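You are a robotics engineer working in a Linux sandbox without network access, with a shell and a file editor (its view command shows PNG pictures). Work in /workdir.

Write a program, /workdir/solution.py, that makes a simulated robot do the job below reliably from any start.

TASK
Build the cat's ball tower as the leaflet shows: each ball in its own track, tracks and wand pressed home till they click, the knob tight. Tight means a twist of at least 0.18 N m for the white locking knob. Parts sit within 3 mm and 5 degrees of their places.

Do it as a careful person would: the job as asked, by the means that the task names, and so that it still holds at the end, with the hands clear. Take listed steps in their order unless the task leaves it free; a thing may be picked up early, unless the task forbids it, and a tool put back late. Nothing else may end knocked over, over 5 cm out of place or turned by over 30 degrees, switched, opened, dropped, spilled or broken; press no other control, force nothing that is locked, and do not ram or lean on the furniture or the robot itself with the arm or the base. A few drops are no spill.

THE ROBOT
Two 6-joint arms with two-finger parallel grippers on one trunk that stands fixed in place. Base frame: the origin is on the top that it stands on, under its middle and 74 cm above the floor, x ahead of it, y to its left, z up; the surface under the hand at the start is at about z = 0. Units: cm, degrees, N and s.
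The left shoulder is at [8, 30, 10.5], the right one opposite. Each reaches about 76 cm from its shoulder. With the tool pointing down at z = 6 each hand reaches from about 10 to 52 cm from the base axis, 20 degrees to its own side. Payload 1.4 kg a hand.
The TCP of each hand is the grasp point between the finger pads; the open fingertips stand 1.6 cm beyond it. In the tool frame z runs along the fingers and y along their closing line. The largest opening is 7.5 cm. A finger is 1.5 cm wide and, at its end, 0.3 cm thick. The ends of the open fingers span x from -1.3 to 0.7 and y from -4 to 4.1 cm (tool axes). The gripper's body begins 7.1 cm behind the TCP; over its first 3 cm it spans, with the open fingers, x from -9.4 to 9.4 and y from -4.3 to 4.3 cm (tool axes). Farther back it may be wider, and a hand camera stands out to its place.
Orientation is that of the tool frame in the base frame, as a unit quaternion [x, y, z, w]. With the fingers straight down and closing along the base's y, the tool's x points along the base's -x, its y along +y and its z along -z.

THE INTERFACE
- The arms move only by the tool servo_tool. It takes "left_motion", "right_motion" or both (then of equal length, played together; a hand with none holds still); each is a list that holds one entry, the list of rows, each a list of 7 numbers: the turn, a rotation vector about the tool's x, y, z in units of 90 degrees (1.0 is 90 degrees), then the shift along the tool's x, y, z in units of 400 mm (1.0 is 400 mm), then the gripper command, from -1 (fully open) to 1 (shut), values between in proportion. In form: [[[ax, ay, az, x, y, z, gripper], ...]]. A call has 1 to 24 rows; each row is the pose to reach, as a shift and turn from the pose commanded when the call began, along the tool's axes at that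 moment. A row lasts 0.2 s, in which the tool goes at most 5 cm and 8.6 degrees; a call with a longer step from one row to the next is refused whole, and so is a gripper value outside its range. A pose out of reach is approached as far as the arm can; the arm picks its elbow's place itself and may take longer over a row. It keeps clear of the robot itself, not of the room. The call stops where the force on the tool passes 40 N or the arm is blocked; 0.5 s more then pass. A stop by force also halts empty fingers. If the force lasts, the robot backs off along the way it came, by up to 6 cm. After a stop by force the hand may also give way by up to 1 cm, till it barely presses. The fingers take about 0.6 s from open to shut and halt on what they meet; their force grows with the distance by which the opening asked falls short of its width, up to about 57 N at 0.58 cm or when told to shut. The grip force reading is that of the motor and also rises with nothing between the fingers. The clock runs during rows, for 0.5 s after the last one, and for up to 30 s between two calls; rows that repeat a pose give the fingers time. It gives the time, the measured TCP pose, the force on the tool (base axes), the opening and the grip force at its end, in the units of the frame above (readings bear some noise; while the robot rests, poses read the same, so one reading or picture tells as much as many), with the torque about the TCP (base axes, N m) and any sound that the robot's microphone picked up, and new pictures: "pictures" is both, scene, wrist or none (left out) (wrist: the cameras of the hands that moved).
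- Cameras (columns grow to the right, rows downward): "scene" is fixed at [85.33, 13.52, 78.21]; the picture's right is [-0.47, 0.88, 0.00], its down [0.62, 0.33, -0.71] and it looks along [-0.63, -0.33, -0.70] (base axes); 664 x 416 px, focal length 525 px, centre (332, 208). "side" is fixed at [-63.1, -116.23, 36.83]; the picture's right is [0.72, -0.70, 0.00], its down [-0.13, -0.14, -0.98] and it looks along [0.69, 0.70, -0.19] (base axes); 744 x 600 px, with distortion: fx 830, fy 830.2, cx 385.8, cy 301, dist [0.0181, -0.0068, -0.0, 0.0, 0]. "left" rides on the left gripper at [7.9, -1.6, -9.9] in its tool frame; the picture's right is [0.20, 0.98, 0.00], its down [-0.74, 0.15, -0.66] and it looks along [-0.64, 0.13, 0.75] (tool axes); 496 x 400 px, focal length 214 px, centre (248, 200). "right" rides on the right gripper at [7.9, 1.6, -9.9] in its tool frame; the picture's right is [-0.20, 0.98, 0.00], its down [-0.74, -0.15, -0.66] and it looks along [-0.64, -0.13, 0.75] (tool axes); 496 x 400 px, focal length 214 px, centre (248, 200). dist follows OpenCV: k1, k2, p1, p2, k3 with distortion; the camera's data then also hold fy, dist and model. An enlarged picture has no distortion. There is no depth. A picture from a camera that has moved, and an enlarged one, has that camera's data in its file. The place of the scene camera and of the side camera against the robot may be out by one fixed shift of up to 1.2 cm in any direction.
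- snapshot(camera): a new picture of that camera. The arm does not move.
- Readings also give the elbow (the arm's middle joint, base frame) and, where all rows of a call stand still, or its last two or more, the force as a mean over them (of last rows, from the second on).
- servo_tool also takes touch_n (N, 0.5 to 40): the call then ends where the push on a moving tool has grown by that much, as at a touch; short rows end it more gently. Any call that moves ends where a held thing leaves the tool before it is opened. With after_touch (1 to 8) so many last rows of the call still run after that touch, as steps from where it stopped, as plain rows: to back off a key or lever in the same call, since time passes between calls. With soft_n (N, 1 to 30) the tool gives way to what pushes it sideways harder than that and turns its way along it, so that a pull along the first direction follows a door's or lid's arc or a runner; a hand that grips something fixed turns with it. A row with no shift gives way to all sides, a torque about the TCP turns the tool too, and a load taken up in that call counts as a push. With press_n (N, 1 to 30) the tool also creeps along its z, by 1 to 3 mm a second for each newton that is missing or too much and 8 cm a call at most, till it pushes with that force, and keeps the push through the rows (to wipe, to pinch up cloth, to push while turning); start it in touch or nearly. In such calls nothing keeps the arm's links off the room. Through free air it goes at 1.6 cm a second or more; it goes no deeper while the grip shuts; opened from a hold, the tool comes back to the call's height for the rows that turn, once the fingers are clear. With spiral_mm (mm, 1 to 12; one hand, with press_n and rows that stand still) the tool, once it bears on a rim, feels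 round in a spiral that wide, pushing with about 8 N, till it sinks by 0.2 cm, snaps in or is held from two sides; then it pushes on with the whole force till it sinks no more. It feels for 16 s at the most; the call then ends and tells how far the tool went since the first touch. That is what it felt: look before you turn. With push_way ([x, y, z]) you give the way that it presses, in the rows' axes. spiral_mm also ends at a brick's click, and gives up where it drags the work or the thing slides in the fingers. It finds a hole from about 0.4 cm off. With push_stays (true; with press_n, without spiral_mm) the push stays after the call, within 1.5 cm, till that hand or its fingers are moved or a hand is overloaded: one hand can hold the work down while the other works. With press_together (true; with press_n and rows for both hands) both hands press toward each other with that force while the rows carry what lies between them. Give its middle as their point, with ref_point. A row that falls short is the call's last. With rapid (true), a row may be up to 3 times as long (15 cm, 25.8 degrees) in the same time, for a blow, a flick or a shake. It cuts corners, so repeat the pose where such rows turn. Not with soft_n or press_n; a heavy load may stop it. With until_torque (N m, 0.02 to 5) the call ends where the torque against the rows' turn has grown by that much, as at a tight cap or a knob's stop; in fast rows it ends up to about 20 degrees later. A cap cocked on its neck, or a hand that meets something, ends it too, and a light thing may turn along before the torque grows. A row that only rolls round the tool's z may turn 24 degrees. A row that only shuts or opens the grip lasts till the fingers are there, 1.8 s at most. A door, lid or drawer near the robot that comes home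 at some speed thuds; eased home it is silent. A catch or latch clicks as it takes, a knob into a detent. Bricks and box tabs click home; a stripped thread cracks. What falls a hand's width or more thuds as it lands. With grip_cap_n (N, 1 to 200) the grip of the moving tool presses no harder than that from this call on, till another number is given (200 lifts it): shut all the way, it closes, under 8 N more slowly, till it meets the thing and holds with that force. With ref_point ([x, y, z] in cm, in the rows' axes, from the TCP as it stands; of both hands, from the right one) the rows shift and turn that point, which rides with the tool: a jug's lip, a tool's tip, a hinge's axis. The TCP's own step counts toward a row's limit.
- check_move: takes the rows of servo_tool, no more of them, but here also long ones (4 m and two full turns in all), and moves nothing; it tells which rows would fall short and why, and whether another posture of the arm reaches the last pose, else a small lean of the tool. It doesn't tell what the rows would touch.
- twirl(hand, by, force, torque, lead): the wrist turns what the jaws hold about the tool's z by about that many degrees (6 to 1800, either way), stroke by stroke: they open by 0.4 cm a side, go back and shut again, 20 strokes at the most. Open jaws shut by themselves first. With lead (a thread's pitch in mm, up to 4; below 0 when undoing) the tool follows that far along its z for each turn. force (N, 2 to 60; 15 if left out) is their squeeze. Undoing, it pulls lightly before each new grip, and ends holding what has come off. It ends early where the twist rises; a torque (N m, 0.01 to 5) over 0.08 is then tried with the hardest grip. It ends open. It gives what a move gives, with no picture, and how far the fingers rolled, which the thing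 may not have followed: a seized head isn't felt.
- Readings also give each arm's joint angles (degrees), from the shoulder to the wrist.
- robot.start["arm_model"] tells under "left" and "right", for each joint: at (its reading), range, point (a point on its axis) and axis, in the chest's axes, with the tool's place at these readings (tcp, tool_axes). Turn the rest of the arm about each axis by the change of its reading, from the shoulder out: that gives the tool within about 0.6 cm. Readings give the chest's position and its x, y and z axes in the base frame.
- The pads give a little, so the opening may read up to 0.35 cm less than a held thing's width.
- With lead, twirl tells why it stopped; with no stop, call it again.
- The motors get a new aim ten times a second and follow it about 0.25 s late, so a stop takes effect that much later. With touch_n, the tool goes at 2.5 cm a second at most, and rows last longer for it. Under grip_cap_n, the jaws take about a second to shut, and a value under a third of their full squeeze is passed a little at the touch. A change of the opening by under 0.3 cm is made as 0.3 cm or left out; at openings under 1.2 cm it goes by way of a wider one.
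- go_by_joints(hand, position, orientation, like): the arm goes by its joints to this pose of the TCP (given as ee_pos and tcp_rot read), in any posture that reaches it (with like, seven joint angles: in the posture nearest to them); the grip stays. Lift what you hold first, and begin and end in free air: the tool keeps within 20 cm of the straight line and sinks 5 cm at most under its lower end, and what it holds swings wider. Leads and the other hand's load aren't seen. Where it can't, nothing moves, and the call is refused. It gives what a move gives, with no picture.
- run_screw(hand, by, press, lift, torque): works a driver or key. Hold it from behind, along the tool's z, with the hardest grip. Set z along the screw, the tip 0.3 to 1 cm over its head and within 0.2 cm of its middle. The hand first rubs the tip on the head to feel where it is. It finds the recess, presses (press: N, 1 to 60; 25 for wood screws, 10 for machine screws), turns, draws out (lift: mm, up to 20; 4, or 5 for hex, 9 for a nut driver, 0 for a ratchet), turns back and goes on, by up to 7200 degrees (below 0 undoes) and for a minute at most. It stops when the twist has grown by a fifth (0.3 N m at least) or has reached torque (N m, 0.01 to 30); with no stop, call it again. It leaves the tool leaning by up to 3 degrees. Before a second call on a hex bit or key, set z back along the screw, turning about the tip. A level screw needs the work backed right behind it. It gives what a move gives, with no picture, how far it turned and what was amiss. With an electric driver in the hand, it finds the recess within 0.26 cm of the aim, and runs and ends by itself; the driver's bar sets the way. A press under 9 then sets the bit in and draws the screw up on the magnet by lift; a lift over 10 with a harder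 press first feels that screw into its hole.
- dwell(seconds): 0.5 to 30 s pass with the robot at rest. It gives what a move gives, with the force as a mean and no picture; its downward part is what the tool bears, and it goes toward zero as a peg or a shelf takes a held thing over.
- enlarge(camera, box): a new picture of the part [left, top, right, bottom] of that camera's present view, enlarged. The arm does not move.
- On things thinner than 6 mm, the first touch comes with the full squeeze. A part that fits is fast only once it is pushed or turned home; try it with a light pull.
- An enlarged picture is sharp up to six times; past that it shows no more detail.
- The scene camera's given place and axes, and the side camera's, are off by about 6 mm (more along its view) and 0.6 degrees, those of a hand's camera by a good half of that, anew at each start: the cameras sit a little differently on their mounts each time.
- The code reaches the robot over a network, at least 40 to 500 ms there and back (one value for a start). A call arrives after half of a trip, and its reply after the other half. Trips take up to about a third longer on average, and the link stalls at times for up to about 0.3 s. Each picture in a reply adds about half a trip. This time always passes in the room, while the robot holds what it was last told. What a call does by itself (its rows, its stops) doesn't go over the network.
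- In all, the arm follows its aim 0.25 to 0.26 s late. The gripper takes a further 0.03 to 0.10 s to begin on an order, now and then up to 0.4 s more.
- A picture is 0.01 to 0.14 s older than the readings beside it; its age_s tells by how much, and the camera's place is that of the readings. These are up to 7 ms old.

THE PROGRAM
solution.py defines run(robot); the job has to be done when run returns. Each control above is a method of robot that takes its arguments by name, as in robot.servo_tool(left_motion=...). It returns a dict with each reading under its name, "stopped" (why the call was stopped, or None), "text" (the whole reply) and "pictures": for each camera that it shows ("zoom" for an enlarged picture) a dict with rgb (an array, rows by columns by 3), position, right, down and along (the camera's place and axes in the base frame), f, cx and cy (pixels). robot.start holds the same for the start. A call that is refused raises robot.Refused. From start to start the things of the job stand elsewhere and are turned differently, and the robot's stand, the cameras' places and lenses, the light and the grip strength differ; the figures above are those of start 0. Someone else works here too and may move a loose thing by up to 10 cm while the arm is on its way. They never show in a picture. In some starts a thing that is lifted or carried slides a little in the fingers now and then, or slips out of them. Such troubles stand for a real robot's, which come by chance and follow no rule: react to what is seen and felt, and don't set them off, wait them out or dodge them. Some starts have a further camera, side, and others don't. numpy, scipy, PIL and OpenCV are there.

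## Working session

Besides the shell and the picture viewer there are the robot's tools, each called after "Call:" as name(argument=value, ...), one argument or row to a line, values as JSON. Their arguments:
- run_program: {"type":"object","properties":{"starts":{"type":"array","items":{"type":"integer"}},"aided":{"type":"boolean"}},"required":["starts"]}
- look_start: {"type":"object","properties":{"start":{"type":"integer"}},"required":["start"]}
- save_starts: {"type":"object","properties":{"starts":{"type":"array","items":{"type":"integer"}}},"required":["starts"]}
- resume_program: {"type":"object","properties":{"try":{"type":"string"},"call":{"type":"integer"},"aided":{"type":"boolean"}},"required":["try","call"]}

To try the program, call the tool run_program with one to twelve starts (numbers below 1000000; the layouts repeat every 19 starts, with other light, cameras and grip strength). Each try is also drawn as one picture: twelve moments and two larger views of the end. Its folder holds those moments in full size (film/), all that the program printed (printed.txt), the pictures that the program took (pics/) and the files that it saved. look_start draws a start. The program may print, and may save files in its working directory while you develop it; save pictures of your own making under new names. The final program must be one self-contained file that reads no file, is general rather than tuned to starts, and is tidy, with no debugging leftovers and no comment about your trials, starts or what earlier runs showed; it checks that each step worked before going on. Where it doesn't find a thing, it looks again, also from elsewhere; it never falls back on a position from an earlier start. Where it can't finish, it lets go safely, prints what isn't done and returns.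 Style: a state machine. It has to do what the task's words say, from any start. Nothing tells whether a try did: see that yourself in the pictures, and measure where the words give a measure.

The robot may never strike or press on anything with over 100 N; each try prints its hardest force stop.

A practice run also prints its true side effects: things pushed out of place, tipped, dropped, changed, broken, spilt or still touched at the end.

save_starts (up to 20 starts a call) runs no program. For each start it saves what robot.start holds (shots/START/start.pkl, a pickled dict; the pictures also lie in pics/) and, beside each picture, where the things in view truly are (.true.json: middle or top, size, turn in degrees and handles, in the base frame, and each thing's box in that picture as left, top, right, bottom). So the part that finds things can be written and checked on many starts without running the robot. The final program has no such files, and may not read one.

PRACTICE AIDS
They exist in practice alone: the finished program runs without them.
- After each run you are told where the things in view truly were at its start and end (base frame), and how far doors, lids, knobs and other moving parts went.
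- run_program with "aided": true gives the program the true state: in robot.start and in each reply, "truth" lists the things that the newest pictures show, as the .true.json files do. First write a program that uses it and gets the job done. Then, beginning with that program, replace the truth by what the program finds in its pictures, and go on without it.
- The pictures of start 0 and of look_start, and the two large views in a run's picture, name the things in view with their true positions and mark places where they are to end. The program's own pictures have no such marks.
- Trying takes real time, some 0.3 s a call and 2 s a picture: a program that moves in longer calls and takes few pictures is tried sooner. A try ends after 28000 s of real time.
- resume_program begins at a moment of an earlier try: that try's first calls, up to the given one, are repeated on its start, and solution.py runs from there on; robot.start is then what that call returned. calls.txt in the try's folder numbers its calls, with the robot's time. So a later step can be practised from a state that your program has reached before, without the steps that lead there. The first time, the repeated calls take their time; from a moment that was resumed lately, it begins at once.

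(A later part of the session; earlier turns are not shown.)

```bash
cd /workdir/runs/020_start4; awk '/^3[0-9] STATE grasp/,/STATE lay_ball/' say.txt | cut -c1-170; awk '/STATE approach wand/,/^600 STATE/' say.txt | cut -c1-210 | sed 's/gap 2...//' | head -75
```

```text
32 STATE grasp yellow ball right 0 -50 t 65.3
35 STATE carry_over yellow ball right 0 0 t 72.7
  fit37 38 yellow1 sup 0.82 col 0.95 seen 0.60 sd 0.02 0.10 [ 24.51 -10.56   7.88] axis [-0.24 -0.46] chg [ 0.21  0.04 -0.1 ]
  fit38 38 purple1 sup 0.39 col 0.97 seen 0.55 sd 0.01 0.14 [29.11 -4.81 -0.69] axis [-0.38  0.25] chg [ 0.24  0.9  -0.55]
   offset [ 0.03 -0.78  7.84] aim [0. 0.] [('yellow', [25.6, -11.0, 10.1], 2, 11.0), ('foot', [30.5, -5.6, 3.0], 0, 89.0)]
38 STATE align yellow ball right 0 0 t 81.1
  fit39 41 yellow1 sup 0.81 col 0.92 seen 0.57 sd 0.02 0.10 [ 23.84 -10.45   2.93] axis [ 0.1  -0.05] chg [-0.12 -0.01  0.22]
  fit40 41 purple1 sup 0.39 col 0.95 seen 0.53 sd 0.01 0.09 [28.82 -5.43  0.12] axis [ 1.42 -1.22] chg [ 0.26 -0.05  0.21]
   offset [-0.45  0.04  2.1 ] aim [0. 0.] [('yellow', [25.6, -10.3, 4.3], 2, 12.0), ('foot', [30.5, -5.6, 3.0], 0, 89.0)]
  fit41 45 yellow1 sup 0.76 col 0.93 seen 0.57 sd 0.02 0.10 [ 24.33 -10.47   2.11] axis [ 0.42 -0.19] chg [ 0.06  0.07 -0.21]
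  fit42 45 purple1 sup 0.30 col 0.92 seen 0.52 sd 0.01 0.23 [29.24 -5.34  0.18] axis [-2.67 -3.09] chg [0.31 0.14 0.13]
!! 45 align: the foot is not where it was
45 STATE search yellow ball right 0 0 t 92.4
  fit43 51 purple1 sup 0.60 col 0.97 seen 0.95 sd 0.01 0.07 [29.93 -6.5   0.27] axis [1.17 1.46] chg [0.33 0.66 0.27]
51 STATE carry_over yellow ball right 0 0 t 110.5
  fit44 56 yellow1 sup 0.85 col 0.95 seen 0.60 sd 0.02 0.10 [ 24.94 -10.63   7.6 ] axis [ 0.59 -0.63] chg [ 0.1   0.02 -0.28]
  fit45 56 purple1 sup 0.50 col 0.96 seen 0.52 sd 0.01 0.10 [28.63 -5.74  0.28] axis [0.26 0.42] chg [-1.32  0.47  0.28]
   offset [0.92 0.03 6.6 ] aim [0. 0.] [('yellow', [26.6, -10.6, 9.3], 0, 9.0), ('foot', [30.5, -5.6, 3.0], 0, 89.0)]
56 STATE align yellow ball right 0 0 t 128.4
  fit46 60 yellow1 sup 0.78 col 0.92 seen 0.57 sd 0.02 0.10 [ 23.88 -10.68   3.27] axis [ 0.24 -0.14] chg [-0.1  -0.03  0.27]
  fit47 60 purple1 sup 0.34 col 0.96 seen 0.53 sd 0.01 0.11 [28.87 -5.3  -0.05] axis [-0.17 -1.2 ] chg [ 0.13  0.31 -0.18]
   offset [-0.36 -0.3   2.69] aim [0. 0.] [('yellow', [25.7, -10.6, 4.9], 1, 11.0), ('foot', [30.5, -5.6, 3.0], 0, 89.0)]
  fit48 62 yellow1 sup 0.77 col 0.90 seen 0.57 sd 0.02 0.10 [ 24.14 -10.45   2.26] axis [ 0.41 -0.36] chg [-0.03 -0.01 -0.02]
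  fit49 62 purple1 sup 0.30 col 0.93 seen 0.52 sd 0.01 0.21 [29.31 -5.29 -0.05] axis [-2.46 -2.48] chg [ 0.47  0.17 -0.  ]
!! 62 align: the foot is not where it was
62 STATE search yellow ball right 0 0 t 138.1
  fit50 68 purple1 sup 0.61 col 0.97 seen 0.94 sd 0.01 0.07 [29.92 -6.27 -0.  ] axis [0.48 0.37] chg [ 0.32  0.9  -0.  ]
68 STATE carry_over yellow ball right 0 0 t 156.1
  fit51 73 yellow1 sup 0.85 col 0.94 seen 0.57 sd 0.02 0.10 [ 25.13 -10.8    7.8 ] axis [ 0.35 -0.82] chg [ 0.1   0.06 -0.21]
  fit52 73 purple1 sup 0.51 col 0.96 seen 0.52 sd 0.01 0.10 [28.67 -5.76  0.14] axis [0.29 0.88] chg [-1.29  0.44  0.14]
   offset [ 1.06 -0.18  6.91] aim [0. 0.] [('yellow', [26.8, -10.8, 9.6], 1, 9.0), ('foot', [30.5, -5.6, 3.0], 0, 89.0)]
73 STATE align yellow ball right 0 0 t 174.0
  fit53 77 yellow1 sup 0.78 col 0.92 seen 0.57 sd 0.02 0.10 [ 23.88 -10.61   3.12] axis [ 0.59 -0.3 ] chg [-0.08 -0.06  0.2 ]
  fit54 77 purple1 sup 0.35 col 0.96 seen 0.53 sd 0.01 0.11 [28.86 -5.36 -0.07] axis [-0.21 -1.  ] chg [ 0.16  0.26 -0.15]
   offset [-0.34 -0.19  2.55] aim [0. 0.] [('yellow', [25.7, -10.5, 4.7], 1, 11.0), ('foot', [30.5, -5.6, 3.0], 0, 89.0)]
  fit55 80 yellow1 sup 0.81 col 0.91 seen 0.57 sd 0.02 0.10 [ 24.17 -10.5    2.32] axis [ 0.24 -0.23] chg [-0.03 -0.01 -0.  ]
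  fit56 80 purple1 sup 0.30 col 0.94 seen 0.52 sd 0.01 0.19 [29.13 -5.34 -0.14] axis [-1.03 -1.63] chg [ 0.3   0.14 -0.08]
   offset [-0.2  -0.04  1.76] aim [0. 0.] [('yellow', [25.9, -10.3, 3.9], 1, 11.0), ('foot', [30.5, -5.6, 3.0], 0, 89.0)]
80 STATE lay_ball yellow ball right 0 0 t 185.1
532 STATE approach wand right 30 0 t 1044.9
  fit165 534 red3 sup 0.64 col 0.92 seen 1.00 sd 0.02 0.18 [ 36.23 -42.88   0.34] axis [0.22 0.54] chg [ 0.21 -0.23 -0.36]
  fit166 536 red3 sup 0.76 col 0.93 seen 1.00 sd 0.02 0.16 [ 36.25 -42.8    0.29] axis [0.66 0.55] chg [ 0.66 -0.53 -0.41]
  fit167 539 red3 sup 0.70 col 0.92 seen 1.00 sd 0.02 0.20 [ 36.11 -42.69   0.48] axis [0.31 0.51] chg [ 1.24 -0.89 -0.22]
539 STATE grasp wand right 30 0 t 1060.0
542 STATE carry_over wand right 30 0 t 1066.6
  fit168 545 red3 sup 0.70 col 0.93 seen 0.73 sd 0.03 0.45 [31.09 -5.35 20.25] axis [0.83 0.44] chg [ 0.16  0.05 -0.16]
  fit169 545 blue1 sup 0.88 col 1.00 seen 0.26 sd 0.11 0.39 [31.03 -5.55 -0.1 ] axis [0.53 0.13] chg [-0.03  0.13 -0.08]
  fit170 545 white1 sup 0.70 col 0.69 seen 0.95 sd 0.08 0.25 [31.2  -5.47  0.04] axis [-0.06 -0.05] chg [-0.12 -0.02  0.07]
   offset [0.02 0.19 2.89] aim [0. 0.] [('wand', [32.4, -5.7, 25.1], 0, -30.0), ('foot', [32.5, -5.7, 3.0], 0, 75.0)]
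545 STATE align wand right 30 0 t 1074.4
  fit171 549 red3 sup 0.69 col 0.92 seen 0.74 sd 0.03 0.39 [31.19 -5.42 19.63] axis [-0.72 -0.79] chg [ 0.   -0.    0.05]
  fit172 549 blue1 sup 0.90 col 1.00 seen 0.26 sd 0.10 0.37 [31.28 -5.54 -0.07] axis [0.23 0.02] chg [ 0.1  -0.05 -0.11]
  fit173 549 white1 sup 0.70 col 0.69 seen 0.93 sd 0.08 0.25 [31.28 -5.52  0.04] axis [-0.06 -0.07] chg [-0.13 -0.01  0.08]
   offset [-0.02  0.15  2.23] aim [0. 0.] [('wand', [32.3, -5.8, 24.4], 1, -30.0), ('foot', [32.5, -5.7, 3.0], 0, 75.0)]
  fit174 551 red3 sup 0.68 col 0.92 seen 0.73 sd 0.03 0.41 [31.36 -5.54 18.88] axis [0.75 0.95] chg [ 0.03 -0.02 -0.06]
  fit175 551 blue1 sup 0.88 col 1.00 seen 0.27 sd 0.09 0.34 [31.48 -5.63 -0.03] axis [0.16 0.03] chg [ 0.21 -0.08 -0.08]
  fit176 551 white1 sup 0.72 col 0.65 seen 0.79 sd 0.08 0.26 [31.44 -5.63  0.02] axis [-0.03 -0.02] chg [-0.11 -0.01  0.03]
   offset [-0.05  0.09  1.48] aim [0. 0.] [('wand', [32.3, -5.7, 23.7], 0, -30.0), ('foot', [32.5, -5.7, 3.0], 0, 75.0)]
551 STATE insert wand right 30 0 t 1082.7
  fit177 553 red3 sup 0.65 col 0.93 seen 0.73 sd 0.03 0.38 [31.23 -5.61 18.12] axis [0.12 0.31] chg [-0.    0.01 -0.06]
  fit178 553 blue1 sup 0.86 col 1.00 seen 0.30 sd 0.10 0.36 [31.55 -5.58 -0.01] axis [-0.31  0.06] chg [ 0.12  0.05 -0.02]
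  fit179 553 white1 sup 0.70 col 0.65 seen 0.72 sd 0.08 0.26 [31.33 -5.57  0.05] axis [-0.07 -0.08] chg [-0.1  -0.02  0.05]
   offset [-0.1   0.    0.67] aim [0. 0.] [('wand', [32.2, -5.9, 22.9], 1, -30.0), ('foot', [32.5, -5.7, 3.0], 0, 75.0)]
553 STATE press_home wand right 30 0 t 1086.6
554    call {} [-0.08  0.04  0.6 ] [-0.83 -0.81] F [2.9 3.8 9.6] M [-0.2   0.09  0.  ]  [('wand', [32.1, -6.0, 22.9], 2, -30.0), ('foot', [32.5, -5.7, 3.0], 0, 75.0)]
555    call {} [-0.1   0.03  0.56] [-0.87 -0.71] F [-1.4 -1.6 -2. ] M [ 0.07 -0.07 -0.02]  [('wand', [32.1, -6.0, 22.9], 2, -30.0), ('foot', [32.5, -5.7, 3.0], 0, 75.0)]
556    call {} [-0.14  0.01  0.53] [-0.78 -0.64] F [-0.4  0.9  6.2] M [-0.02  0.03 -0.03]  [('wand', [32.1, -6.0, 22.9], 2, -30.0), ('foot', [32.5, -5.7, 3.0], 0, 75.0)]
557    call {} [-0.17 -0.02  0.48] [-0.68 -0.6 ] F [-0.6  0.9 11.7] M [-0.05  0.06 -0.05]  [('wand', [32.1, -6.0, 22.9], 2, -30.0), ('foot', [32.5, -5.7, 3.0], 0, 75.0)]
558    call {} [-0.28 -0.01  0.4 ] [-0.45 -0.48] F [ 0.9  2.1 16.2] M [-0.11  0.09  0.  ]  [('wand', [32.1, -6.0, 22.9], 2, -30.0), ('foot', [32.5, -5.7, 3.0], 0, 75.0)]
559    call {} [-0.35 -0.14  0.32] [-0.29 -0.3 ] F [ 1.1  1.8 17.9] M [-0.07  0.03  0.01]  [('wand', [32.1, -6.0, 22.9], 2, -30.0), ('foot', [32.5, -5.7, 3.0], 0, 75.0)]
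560    call {} [-0.51 -0.27  0.07] [-0.09 -0.1 ] F [ 0.   1.2 19. ] M [-0.11  0.09  0.07]  [('wand', [32.1, -6.0, 22.9], 3, -30.0), ('foot', [32.5, -5.7, 3.0], 0, 75.0)]
561    call {} [-0.49 -0.25 -0.27] [-0.28 -0.29] F [-0.4  1.6 22. ] M [-0.05  0.01  0.  ]  [('wand', [32.0, -6.1, 22.9], 3, -30.0), ('foot', [32.5, -5.7, 3.0], 0, 75.0)]
562    call {} [-0.52 -0.24 -0.43] [-0.35 -0.4 ] F [-0.9  1.7 25.9] M [-0.12  0.07  0.  ]  [('wand', [32.0, -6.1, 22.9], 4, -30.0), ('foot', [32.6, -5.7, 3.0], 0, 75.0)]
563    call {} [-0.52 -0.22 -0.51] [-0.43 -0.58] F [-3.9  0.9 29.5] M [-0.15  0.11  0.01]  [('wand', [32.0, -6.1, 22.9], 4, -30.0), ('foot', [32.6, -5.7, 3.0], 0, 75.0)]
564    call {} [-0.53 -0.22 -0.57] [-0.43 -0.58] F [-2.5  0.1 31.5] M [-0.14  0.06  0.04]  [('wand', [32.0, -6.1, 22.9], 4, -30.0), ('foot', [32.6, -5.7, 3.0], 0, 75.0)]
565    call {} [-0.13  0.18  0.53] [-2.14 -2.16] F [-1.9 -2.2  1.1] M [-0.06  0.05 -0.03]  [('wand', [32.0, -6.1, 22.9], 4, -30.0), ('foot', [32.6, -5.7, 3.0], 0, 75.0)]
566    call {} [-0.09 -0.01  1.75] [-0.01  0.  ] F [-4.8 -5.5 -8.3] M [ 0.11 -0.04  0.11]  [('wand', [32.1, -6.0, 24.0], 1, -30.0), ('foot', [32.6, -5.7, 3.0], 0, 75.0)]
!! 566 press_home: the wand did not click
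566 STATE align wand right 30 0 t 1111.3
  fit180 568 red3 sup 0.71 col 0.94 seen 0.74 sd 0.03 0.41 [31.28 -5.56 19.44] axis [0.46 0.5 ] chg [-0.04 -0.06  0.01]
  fit181 568 blue1 sup 0.91 col 1.00 seen 0.26 sd 0.09 0.35 [31.41 -5.53 -0.02] axis [ 0.29 -0.13] chg [ 0.1   0.07 -0.07]
  fit182 568 white1 sup 0.70 col 0.63 seen 0.89 sd 0.08 0.25 [31.41 -5.58  0.03] axis [-0.07 -0.06] chg [-0.11  0.    0.04]
   offset [-0.09  0.03  2.02] aim [0. 0.] [('wand', [32.2, -5.9, 24.3], 1, -30.0), ('foot', [32.6, -5.7, 3.0], 0, 75.0)]
  fit183 572 red3 sup 0.68 col 0.95 seen 0.73 sd 0.03 0.38 [31.36 -5.55 18.8 ] axis [0.01 0.02] chg [-0.03  0.04  0.01]
  fit184 572 blue1 sup 0.87 col 1.00 seen 0.27 sd 0.10 0.36 [31.63 -5.57  0.04] axis [-0.33 -0.07] chg [0.24 0.03 0.01]
  fit185 572 white1 sup 0.73 col 0.63 seen 0.73 sd 0.08 0.26 [31.38 -5.61  0.06] axis [-0.04 -0.08] chg [-0.11 -0.    0.04]
   offset [-0.05  0.07  1.32] aim [0. 0.] [('wand', [32.2, -5.9, 23.6], 1, -30.0), ('foot', [32.6, -5.7, 3.0], 0, 75.0)]
572 STATE insert wand right 30 0 t 1118.5
  fit186 574 red3 sup 0.67 col 0.93 seen 0.74 sd 0.03 0.44 [31.28 -5.6  18.21] axis [-1.68 -2.3 ] chg [-0.01 -0.01  0.1 ]
  fit187 574 blue1 sup 0.84 col 1.00 seen 0.29 sd 0.09 0.32 [31.55 -5.66 -0.04] axis [-0.25  0.19] chg [ 0.18 -0.03 -0.1 ]
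  fit188 574 white1 sup 0.73 col 0.63 seen 0.73 sd 0.08 0.26 [31.37 -5.6   0.02] axis [-0.08 -0.07] chg [-0.09 -0.02  0.04]
   offset [-0.07  0.03  0.81] aim [0. 0.] [('wand', [32.2, -6.0, 22.9], 2, -30.0), ('foot', [32.6, -5.7, 3.0], 0, 75.0)]
  fit189 579 red3 sup 0.68 col 0.91 seen 0.73 sd 0.04 0.50 [31.46 -5.87 18.19] axis [0.35 0.73] chg [ 0.02  0.   -0.05]
  fit190 579 blue1 sup 0.86 col 1.00 seen 0.30 sd 0.10 0.36 [31.34 -5.5   0.01] axis [0.19 0.04] chg [-0.    0.12 -0.01]
  fit191 579 white1 sup 0.71 col 0.49 seen 0.72 sd 0.08 0.26 [31.3  -5.49  0.07] axis [-0.04 -0.14] chg [-0.12 -0.01  0.06]
   offset [ 0.18 -0.33  0.71] aim [ 0.08 -0.04] [('wand', [32.5, -6.1, 22.9], 1, -30.0), ('foot', [32.6, -5.7, 3.0], 0, 75.0)]
579 STATE press_home wand right 30 0 t 1130.9
580    call {} [ 0.2  -0.33  0.66] [-1.22 -0.78] F [2.2 1.8 7. ] M [-0.25  0.04  0.02]  [('wand', [32.4, -6.2, 22.9], 2, -30.0), ('foot', [32.6, -5.7, 3.0], 0, 75.0)]
581    call {} [ 0.2  -0.38  0.64] [-1.27 -0.65] F [1.6 2.3 5.4] M [-0.1  -0.01 -0.06]  [('wand', [32.4, -6.2, 22.9], 2, -30.0), ('foot', [32.6, -5.7, 3.0], 0, 75.0)]
582    call {} [ 0.19 -0.4   0.59] [-1.17 -0.59] F [0.1 1.  5.7] M [-0.04 -0.02  0.  ]  [('wand', [32.4, -6.2, 22.9], 2, -30.0), ('foot', [32.6, -5.7, 3.0], 0, 75.0)]
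583    call {} [ 0.15 -0.41  0.52] [-1.07 -0.55] F [ 0.6  1.8 10.8] M [-0.09  0.    0.01]  [('wand', [32.4, -6.3, 22.9], 2, -30.0), ('foot', [32.6, -5.7, 3.0], 0, 75.0)]
584    call {} [ 0.05 -0.43  0.47] [-0.84 -0.45] F [ 1.1  2.3 15.1] M [-0.12  0.02  0.02]  [('wand', [32.4, -6.3, 22.9], 2, -30.0), ('foot', [32.6, -5.7, 3.0], 0, 75.0)]
585    call {} [-0.07 -0.48  0.38] [-0.98 -0.47] F [ 1.5  2.3 17.5] M [-0.11  0.03  0.05]  [('wand', [32.4, -6.3, 22.9], 2, -30.0), ('foot', [32.6, -5.7, 3.0], 0, 75.0)]
586    call {} [-0.12 -0.55  0.26] [-0.73 -0.41] F [-1.5 -0.1 17.9] M [-0.12  0.06  0.06]  [('wand', [32.4, -6.3, 22.9], 2, -30.0), ('foot', [32.6, -5.7, 3.0], 0, 75.0)]
587    call {} [-0.19 -0.65 -0.12] [-0.35  0.01] F [-0.4  0.9 19.6] M [-0.1   0.04  0.11]  [('wand', [32.4, -6.3, 22.9], 2, -30.0), ('foot', [32.6, -5.7, 3.0], 0, 75.0)]
588    call {} [-0.21 -0.6  -0.37] [-0.63 -0.34] F [ 0.7  1.2 25.4] M [-0.09  0.07  0.06]  [('wand', [32.3, -6.3, 22.9], 3, -30.0), ('foot', [32.6, -5.7, 3.0], 0, 75.0)]
589    call {} [-0.23 -0.62 -0.45] [-0.82 -0.46] F [-0.3 -0.1 30.2] M [-0.15  0.07  0.05]  [('wand', [32.3, -6.3, 22.9], 3, -30.0), ('foot', [32.6, -5.7, 3.0], 0, 75.0)]
590    call {} [-0.25 -0.62 -0.5 ] [-0.72 -0.4 ] F [-2.7 -0.1 31.2] M [-0.18  0.04  0.04]  [('wand', [32.3, -6.3, 22.9], 3, -31.0), ('foot', [32.6, -5.7, 3.0], 0, 75.0)]
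591    call {} [ 0.26 -0.3   0.61] [-2.54 -1.97] F [0.3 0.6 6.2] M [-0.1   0.11 -0.03]  [('wand', [32.3, -6.3, 22.9], 3, -31.0), ('foot', [32.6, -5.7, 3.0], 0, 75.0)]
592    call {} [ 0.28 -0.03  1.73] [-0.13 -0.4 ] F [-4.8 -4.3 -8.8] M [ 0.07 -0.07 -0.09]  [('wand', [32.5, -5.9, 24.0], 0, -30.0), ('foot', [32.6, -5.7, 3.0], 0, 75.0)]
!! 592 press_home: the wand did not click
592 STATE align wand right 30 0 t 1155.6
  fit192 596 red3 sup 0.71 col 0.93 seen 0.73 sd 0.03 0.41 [31.29 -5.63 19.64] axis [-0.47 -0.73] chg [-0.09 -0.05  0.04]
  fit193 596 blue1 sup 0.90 col 1.00 seen 0.26 sd 0.10 0.37 [31.32 -5.37 -0.04] axis [ 0.33 -0.24] chg [ 0.03  0.17 -0.11]
```

```bash
cd /workdir/runs/020_start4; grep -o "^[0-9]* \|('foot'.*" say.txt | awk '/^[0-9]/{n=$1} /foot/{k=$2 $3 $6; if(k!=p){printf "%s:%s ", n,k; p=k}}' | tr -d '[])'; echo; awk '/^49[0-9] STATE screw|^50[0-9] STATE screw|^51[0-9] STATE screw/,/STATE release/' say.txt | grep call | tail -22 | cut -c1-200
```

```text
35:30.5,-5.6,89.0 97:30.5,-5.5,89.0 99:30.5,-5.6,89.0 123:30.5,-5.5,89.0 182:30.5,-5.6,89.0 272:30.5,-5.5,89.0 313:30.5,-5.6,89.0 315:30.6,-5.6,89.0 317:30.6,-5.5,89.0 318:30.6,-5.6,89.0 349:30.7,-5.6,89.0 351:30.7,-5.6,88.0 352:30.8,-5.6,88.0 354:30.9,-5.6,87.0 367:31.0,-5.6,87.0 373:31.0,-5.6,86.0 396:31.0,-5.6,87.0 398:31.0,-5.6,86.0 400:31.1,-5.6,86.0 402:31.2,-5.6,85.0 403:31.3,-5.6,85.0 432:31.4,-5.6,84.0 437:31.5,-5.6,83.0 439:31.7,-5.6,82.0 466:31.8,-5.6,81.0 487:31.9,-5.6,80.0 488:32.0,-5.6,80.0 489:32.1,-5.6,79.0 490:32.2,-5.6,78.0 501:32.2,-5.5,78.0 502:32.3,-5.5,78.0 503:32.3,-5.6,78.0 504:32.3,-5.5,78.0 505:32.3,-5.6,78.0 517:32.3,-5.5,77.0 523:32.5,-5.7,75.0 562:32.6,-5.7,75.0 
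499    call {} [-0.02  0.07 -0.07] [0.32 0.05] F [4.  4.9 8.9] M [-0.12 -0.37  0.1 ] gap 3.31  [('knob', [32.3, -5.6, 17.3], 0, 159.0), ('foot', [32.2, -5.6, 3.0], 0, 78.0)]
500    call {} [ 0.02  0.04 -0.07] [ 0.33 -0.02] F [4.9 3.5 7.3] M [-0.21 -0.36  0.18] gap 3.31  [('knob', [32.3, -5.6, 17.3], 0, 149.0), ('foot', [32.2, -5.6, 3.0], 0, 78.0)]
501    call {} [-0.02  0.02 -0.1 ] [ 0.05 -0.07] F [ 5.8  4.9 10.2] M [-0.46 -0.12  0.14] gap 3.31  [('knob', [32.3, -5.6, 17.2], 0, 138.0), ('foot', [32.2, -5.5, 3.0], 0, 78.0)]
502    call {} [ 0.    0.05 -0.13] [ 0.04 -0.15] F [4.3 4.3 9.8] M [-0.24 -0.08  0.17] gap 3.31  [('knob', [32.3, -5.6, 17.2], 0, 128.0), ('foot', [32.3, -5.5, 3.0], 0, 78.0)]
503    call {} [-0.04  0.03 -0.08] [ 0.09 -0.18] F [-1.5 -1.7 -3.1] M [-0.13 -0.19  0.13] gap 3.31  [('knob', [32.3, -5.6, 17.2], 0, 117.0), ('foot', [32.3, -5.6, 3.0], 0, 78.0)]
504    call {} [-0.03  0.04 -0.17] [0.41 0.06] F [-5.5 -5.5 -0.9] M [-0.16 -0.26  0.11] gap 3.31  [('knob', [32.3, -5.6, 17.2], 0, 107.0), ('foot', [32.3, -5.5, 3.0], 0, 78.0)]
505    call {} [-0.05 -0.01 -0.15] [ 0.18 -0.05] F [-4.9 -3.7  0.6] M [-0.45  0.02  0.13] gap 3.31  [('knob', [32.3, -5.6, 17.2], 0, 97.0), ('foot', [32.3, -5.6, 3.0], 0, 78.0)]
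506    call {} [-0.01  0.02 -0.14] [0.26 0.04] F [-4.5 -4.3  0.8] M [-0.42 -0.02  0.13] gap 3.31  [('knob', [32.3, -5.6, 17.2], 0, 86.0), ('foot', [32.3, -5.6, 3.0], 0, 78.0)]
507    call {} [-0.02 -0.   -0.14] [0.16 0.01] F [-4.9 -5.2  0.1] M [-0.42  0.05  0.13] gap 3.31  [('knob', [32.3, -5.6, 17.2], 0, 79.0), ('foot', [32.3, -5.6, 3.0], 0, 78.0)]
508    call {} [-0.01  0.05 -0.08] [ 0.27 -0.13] F [-0.3 -1.8  0.6] M [ 0.27 -0.16  0.03] gap 3.31  [('knob', [32.3, -5.5, 17.2], 0, 79.0), ('foot', [32.3, -5.6, 3.0], 0, 78.0)]
517    call {} [-0.08  0.07 -0.24] [ 0.61 -0.37] F [4.9 5.8 8.5] M [-0.2  -0.23  0.11] gap 3.23  [('knob', [32.3, -5.5, 17.2], 0, 69.0), ('foot', [32.3, -5.5, 3.0], 0, 77.0)]
518    call {} [-0.05  0.1  -0.25] [ 0.49 -0.49] F [5.2 5.2 7.8] M [-0.1  -0.31  0.13] gap 3.23  [('knob', [32.3, -5.5, 17.2], 0, 59.0), ('foot', [32.3, -5.5, 3.0], 0, 77.0)]
519    call {} [-0.05  0.08 -0.28] [ 0.36 -0.6 ] F [5.3 5.2 8.1] M [-0.18 -0.28  0.13] gap 3.23  [('knob', [32.3, -5.5, 17.2], 0, 48.0), ('foot', [32.3, -5.5, 3.0], 0, 77.0)]
520    call {} [ 0.01  0.04 -0.26] [ 0.45 -0.74] F [3.7 4.4 7.1] M [-0.28 -0.28  0.14] gap 3.23  [('knob', [32.4, -5.5, 17.2], 0, 38.0), ('foot', [32.3, -5.5, 3.0], 0, 77.0)]
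521    call {} [-0.02  0.04 -0.31] [ 0.35 -0.53] F [-2.2 -3.   0.4] M [-0.11 -0.4   0.07] gap 3.23  [('knob', [32.4, -5.6, 17.2], 0, 28.0), ('foot', [32.3, -5.5, 3.0], 0, 77.0)]
522    call {} [ 0.01 -0.01 -0.31] [ 0.34 -0.66] F [-5.6 -4.9  0. ] M [-0.14 -0.24  0.19] gap 3.23  [('knob', [32.4, -5.6, 17.2], 0, 18.0), ('foot', [32.3, -5.5, 3.0], 0, 77.0)]
523    call {} [ 0.14 -0.08 -0.36] [-0.05 -0.22] F [-5.9 -6.4 -1.1] M [ 0.31 -0.2   0.23] gap 3.23  [('knob', [32.5, -5.7, 17.2], 0, 8.0), ('foot', [32.5, -5.7, 3.0], 0, 75.0)]
524    call {} [ 0.11 -0.07 -0.37] [-0.09 -0.36] F [-3.9 -5.2  0. ] M [-0.16 -0.09  0.29] gap 3.23  [('knob', [32.5, -5.7, 17.2], 0, 4.0), ('foot', [32.5, -5.7, 3.0], 0, 75.0)]
525    call {} [ 0.09 -0.09 -0.39] [-0.12 -0.15] F [-3.5 -5.1 -0.3] M [-0.16 -0.05  0.4 ] gap 3.23  [('knob', [32.5, -5.7, 17.2], 0, 1.0), ('foot', [32.5, -5.7, 3.0], 0, 75.0)]
526    call {} [ 0.1  -0.12 -0.4 ] [-0.01 -0.02] F [-4.5 -4.1  3.5] M [-0.15 -0.15  0.46] gap 3.23  [('knob', [32.5, -5.7, 17.2], 0, -1.0), ('foot', [32.5, -5.7, 3.0], 0, 75.0)]
527    call {} [ 0.1  -0.14 -0.41] [0.1  0.22] F [-1.3 -3.1  5.9] M [-0.06 -0.12  0.58] gap 3.23  [('knob', [32.5, -5.7, 17.2], 0, -4.0), ('foot', [32.5, -5.7, 3.0], 0, 75.0)]
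528    call {} [ 0.24 -0.15 -0.29] [-0.21 -0.08] F [-1.1  0.3 -0.2] M [-0.17  0.   -0.03] gap 3.23  [('knob', [32.5, -5.7, 17.2], 0, -4.0), ('foot', [32.5, -5.7, 3.0], 0, 75.0)]
```

```bash
cd /workdir/dev; ls; wc -l p1_base.py p3_vision.py p4_arm.py p5_job.py; cat mk.sh summ.sh; cat p1_base.py
```

```text
an1.py
ba0.py
ba1.py
ba2.py
bands.py
cal.py
cs.py
e1.py
e2.py
e3.py
feas.py
feas2.py
fing.py
fing2.py
fit0.py
fr.py
geo.py
kf.py
lag.py
lib0.py
mk.sh
mounts.pkl
old
p1_base.py
p2_arm.py
p3_vision.py
p4_arm.py
p5_job.py
q.py
refit.py
showlog.py
stiff.py
summ.sh
t1.py
t2.py
t3.py
t4.py
util.py
views.pkl
views2.pkl
vis.py
x.py
x1.py
x2.py
x3.py
x4.py
x5.py
x6.py
xcommon.py
xdebug.py
xlog.py
  158 p1_base.py
  390 p3_vision.py
  229 p4_arm.py
  606 p5_job.py
 1383 total
cd /workdir/dev; cat p1_base.py p3_vision.py p4_arm.py p5_job.py xlog.py xdebug.py > ../solution.py
if [ -n "$2" ]; then python -c "
import pickle,base64
print('RESUME=',base64.b64encode(pickle.load(open('../runs/$2/check.pkl','rb'))[$3]));print('RESUME_N=$3')" >> ../solution.py; else echo "RESUME=None" >> ../solution.py; fi
cat $1 >> ../solution.py; python -m py_compile ../solution.py
for d in "$@"; do echo "== $d"; grep "STATE" ../runs/$d/say.txt | awk '{k=$3; if(k=="screw_knob"){n++} if(k=="approach"||k=="insert"||k=="search"||k=="release"||k=="let_go"||k=="start_knob") printf "%s %s %s%s; ", $1,substr(k,1,4),substr($4,1,3),(k=="approach"?" "substr($(NF-4),1,1) $(NF-3) "/" $(NF-2):"")} END{print "strokes",n}'; done
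"""Builds the cat's ball tower with two soft arms and their hand cameras.

The job is a state machine (class Job, at the end). Below it lie the arm (kinematics,
friction compensation, self-calibration), the planner (which hand, how far it leans) and
the vision (colour search, then an edge fit of each part's known turned profile).
Lengths are in cm. Angles are in radians unless they are called degrees.
"""
from collections import namedtuple

import cv2
import numpy as np
from scipy.spatial.transform import Rotation

UP = np.array([0.0, 0.0, 1.0])
DEG = np.pi / 180
HANDS = ("left", "right")
WIDE_OPEN = 7.5


# ---------------------------------------------------------------- geometry

def turn(vector):
    return Rotation.from_rotvec(vector).as_matrix()


def turn_of(matrix):
    return Rotation.from_matrix(matrix).as_rotvec()


def pose(rotation=None, position=(0.0, 0.0, 0.0)):
    result = np.eye(4)
    if rotation is not None:
        result[:3, :3] = rotation
    result[:3, 3] = position
    return result


def inverse(frame):
    return pose(frame[:3, :3].T, -frame[:3, :3].T @ frame[:3, 3])


def carry(frame, points):
    return np.asarray(points) @ frame[:3, :3].T + frame[:3, 3]


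def shifted(frame, shift):
    return pose(frame[:3, :3], frame[:3, 3] + shift)


def unit(vector):
    vector = np.asarray(vector, float)
    return vector / np.maximum(np.linalg.norm(vector, axis=-1, keepdims=True), 1e-9)


def swing(source, target):
    """The smallest rotation that takes one direction to another."""
    axis = np.cross(source, target)
    return turn(unit(axis) * np.arctan2(np.linalg.norm(axis), np.dot(source, target)))


def angle_between(first, second):
    return float(np.arccos(np.clip(np.dot(unit(first), unit(second)), -1, 1)))


def about(axis, angle):
    """Rotation about the x, y or z axis (0, 1 or 2)."""
    c, s = np.cos(angle), np.sin(angle)
    i, j = (axis + 1) % 3, (axis + 2) % 3
    result = np.eye(3)
    result[i, i], result[i, j], result[j, i], result[j, j] = c, -s, s, c
    return result


FINGERS_DOWN = np.diag([-1.0, 1.0, -1.0])


def attitude(heading, lean):
    """Fingers down, their tips leaning towards the heading, their closing line level."""
    return about(2, heading) @ about(1, -lean) @ FINGERS_DOWN


# ---------------------------------------------------------------- kinematics

class Linkage:
    """Closed-form kinematics. Joints: yaw, shoulder, elbow, wrist pitch, side tilt, roll."""

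    def __init__(self, model, chest):
        at, limits = np.radians(model["at"]), np.radians(model["range"])
        points, axes = np.array(model["point"]) + chest, np.array(model["axis"])
        self.base = points[0, :2]
        self.shoulder_out = np.linalg.norm(points[1, :2] - self.base)
        self.shoulder_up = points[1, 2]
        self.upper = np.linalg.norm(points[3] - points[1])
        self.fore = np.linalg.norm(points[4] - points[3])
        self.crook = at[1] + at[3] - np.arccos((points[4, 2] - points[3, 2]) / self.fore)
        centre = points[6] + axes[6] * np.dot(points[5] - points[6], axes[6])
        self.drop = np.linalg.norm(centre - points[4])
        self.tool = np.array(model["tool_axes"]) @ (np.array(model["tcp"]) + chest - centre)
        side = (limits[5, 1] - limits[5, 0]) / 2
        self.low = np.array([-140 * DEG, limits[1, 0], self.crook, limits[4, 0], -side, limits[6, 0]])
        self.high = np.array([140 * DEG, limits[1, 1], limits[3, 1], limits[4, 1], side, limits[6, 1]])

    def chain(self, q):
        """Shoulder, elbow, wrist and wrist centre, and the tool's pose."""
        out = np.array([np.cos(q[0]), np.sin(q[0]), 0.0])
        points = [np.r_[self.base, self.shoulder_up] + self.shoulder_out * out]
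        slopes = (q[1], q[1] + q[2] - self.crook, q[1] + q[2] + q[3])
        for length, slope in zip((self.upper, self.fore, self.drop), slopes):
            points.append(points[-1] + length * (np.sin(slope) * out + np.cos(slope) * UP))
        rotation = (about(2, q[0]) @ about(1, slopes[2] - np.pi) @ about(0, q[4])
                    @ FINGERS_DOWN @ about(2, q[5]))
        return np.array(points), pose(rotation, points[-1] + rotation @ self.tool)

    def forward(self, q):
        return self.chain(q)[1]

    def solve(self, frame):
        """Joints for a tool pose. Beyond the reach the elbow comes out below its limit."""
        centre = frame[:3, 3] - frame[:3, :3] @ self.tool
        offset = centre[:2] - self.base
        yaw = np.arctan2(offset[1], offset[0])
        local = about(2, -yaw) @ frame[:3, :3] @ FINGERS_DOWN
        pitch = np.arctan2(local[0, 2], local[2, 2])
        side = -np.arcsin(np.clip(local[1, 2], -1, 1))
        roll = -np.arctan2(local[1, 0], local[1, 1])
        out = np.hypot(*offset) + self.drop * np.sin(pitch) - self.shoulder_out
        up = centre[2] + self.drop * np.cos(pitch) - self.shoulder_up
        cosine = (out ** 2 + up ** 2 - self.upper ** 2 - self.fore ** 2) / (2 * self.upper * self.fore)
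        bend = np.arccos(max(cosine, -1)) if cosine <= 1 else -np.sqrt(cosine - 1)
        shoulder = np.arctan2(out, up) - np.arctan2(self.fore * np.sin(bend), self.upper + self.fore * np.cos(bend))
        elbow = bend + self.crook
        return np.array([yaw, shoulder, elbow, np.pi + pitch - shoulder - elbow, side, roll])

    def slack(self, q):
        """Distance from the nearest joint limit; a nearly straight elbow counts as one."""
        return min(np.min(q - self.low), np.min(self.high - q), (q[2] - self.crook - 14 * DEG) / 2)

    def jacobian(self, q):
        """Shift and turn of the tool (base axes) for each joint."""
        points, frame = self.chain(q)
        across = np.array([-np.sin(q[0]), np.cos(q[0]), 0.0])
        side = np.cross(across, unit(points[2] - points[3]))
        axes = np.array([UP, across, across, across, side, frame[:3, 2]])
        pivots = np.array([np.r_[self.base, 0.0], *points, points[3]])
        return np.vstack([np.cross(axes, frame[:3, 3] - pivots).T, axes.T])

    def heading(self, position):
        return np.arctan2(position[1] - self.base[1], position[0] - self.base[0])

    def radius(self, position):
        return np.hypot(position[1] - self.base[1], position[0] - self.base[0])

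    def point(self, heading, radius, height):
        return np.r_[self.base + radius * np.array([np.cos(heading), np.sin(heading)]), height]

    def aimed(self, position, lean, twist=0.0):
        """A tool pose that leans away from the arm's base, twisted about the vertical."""
        return pose(attitude(self.heading(position) + twist, lean), position)
```

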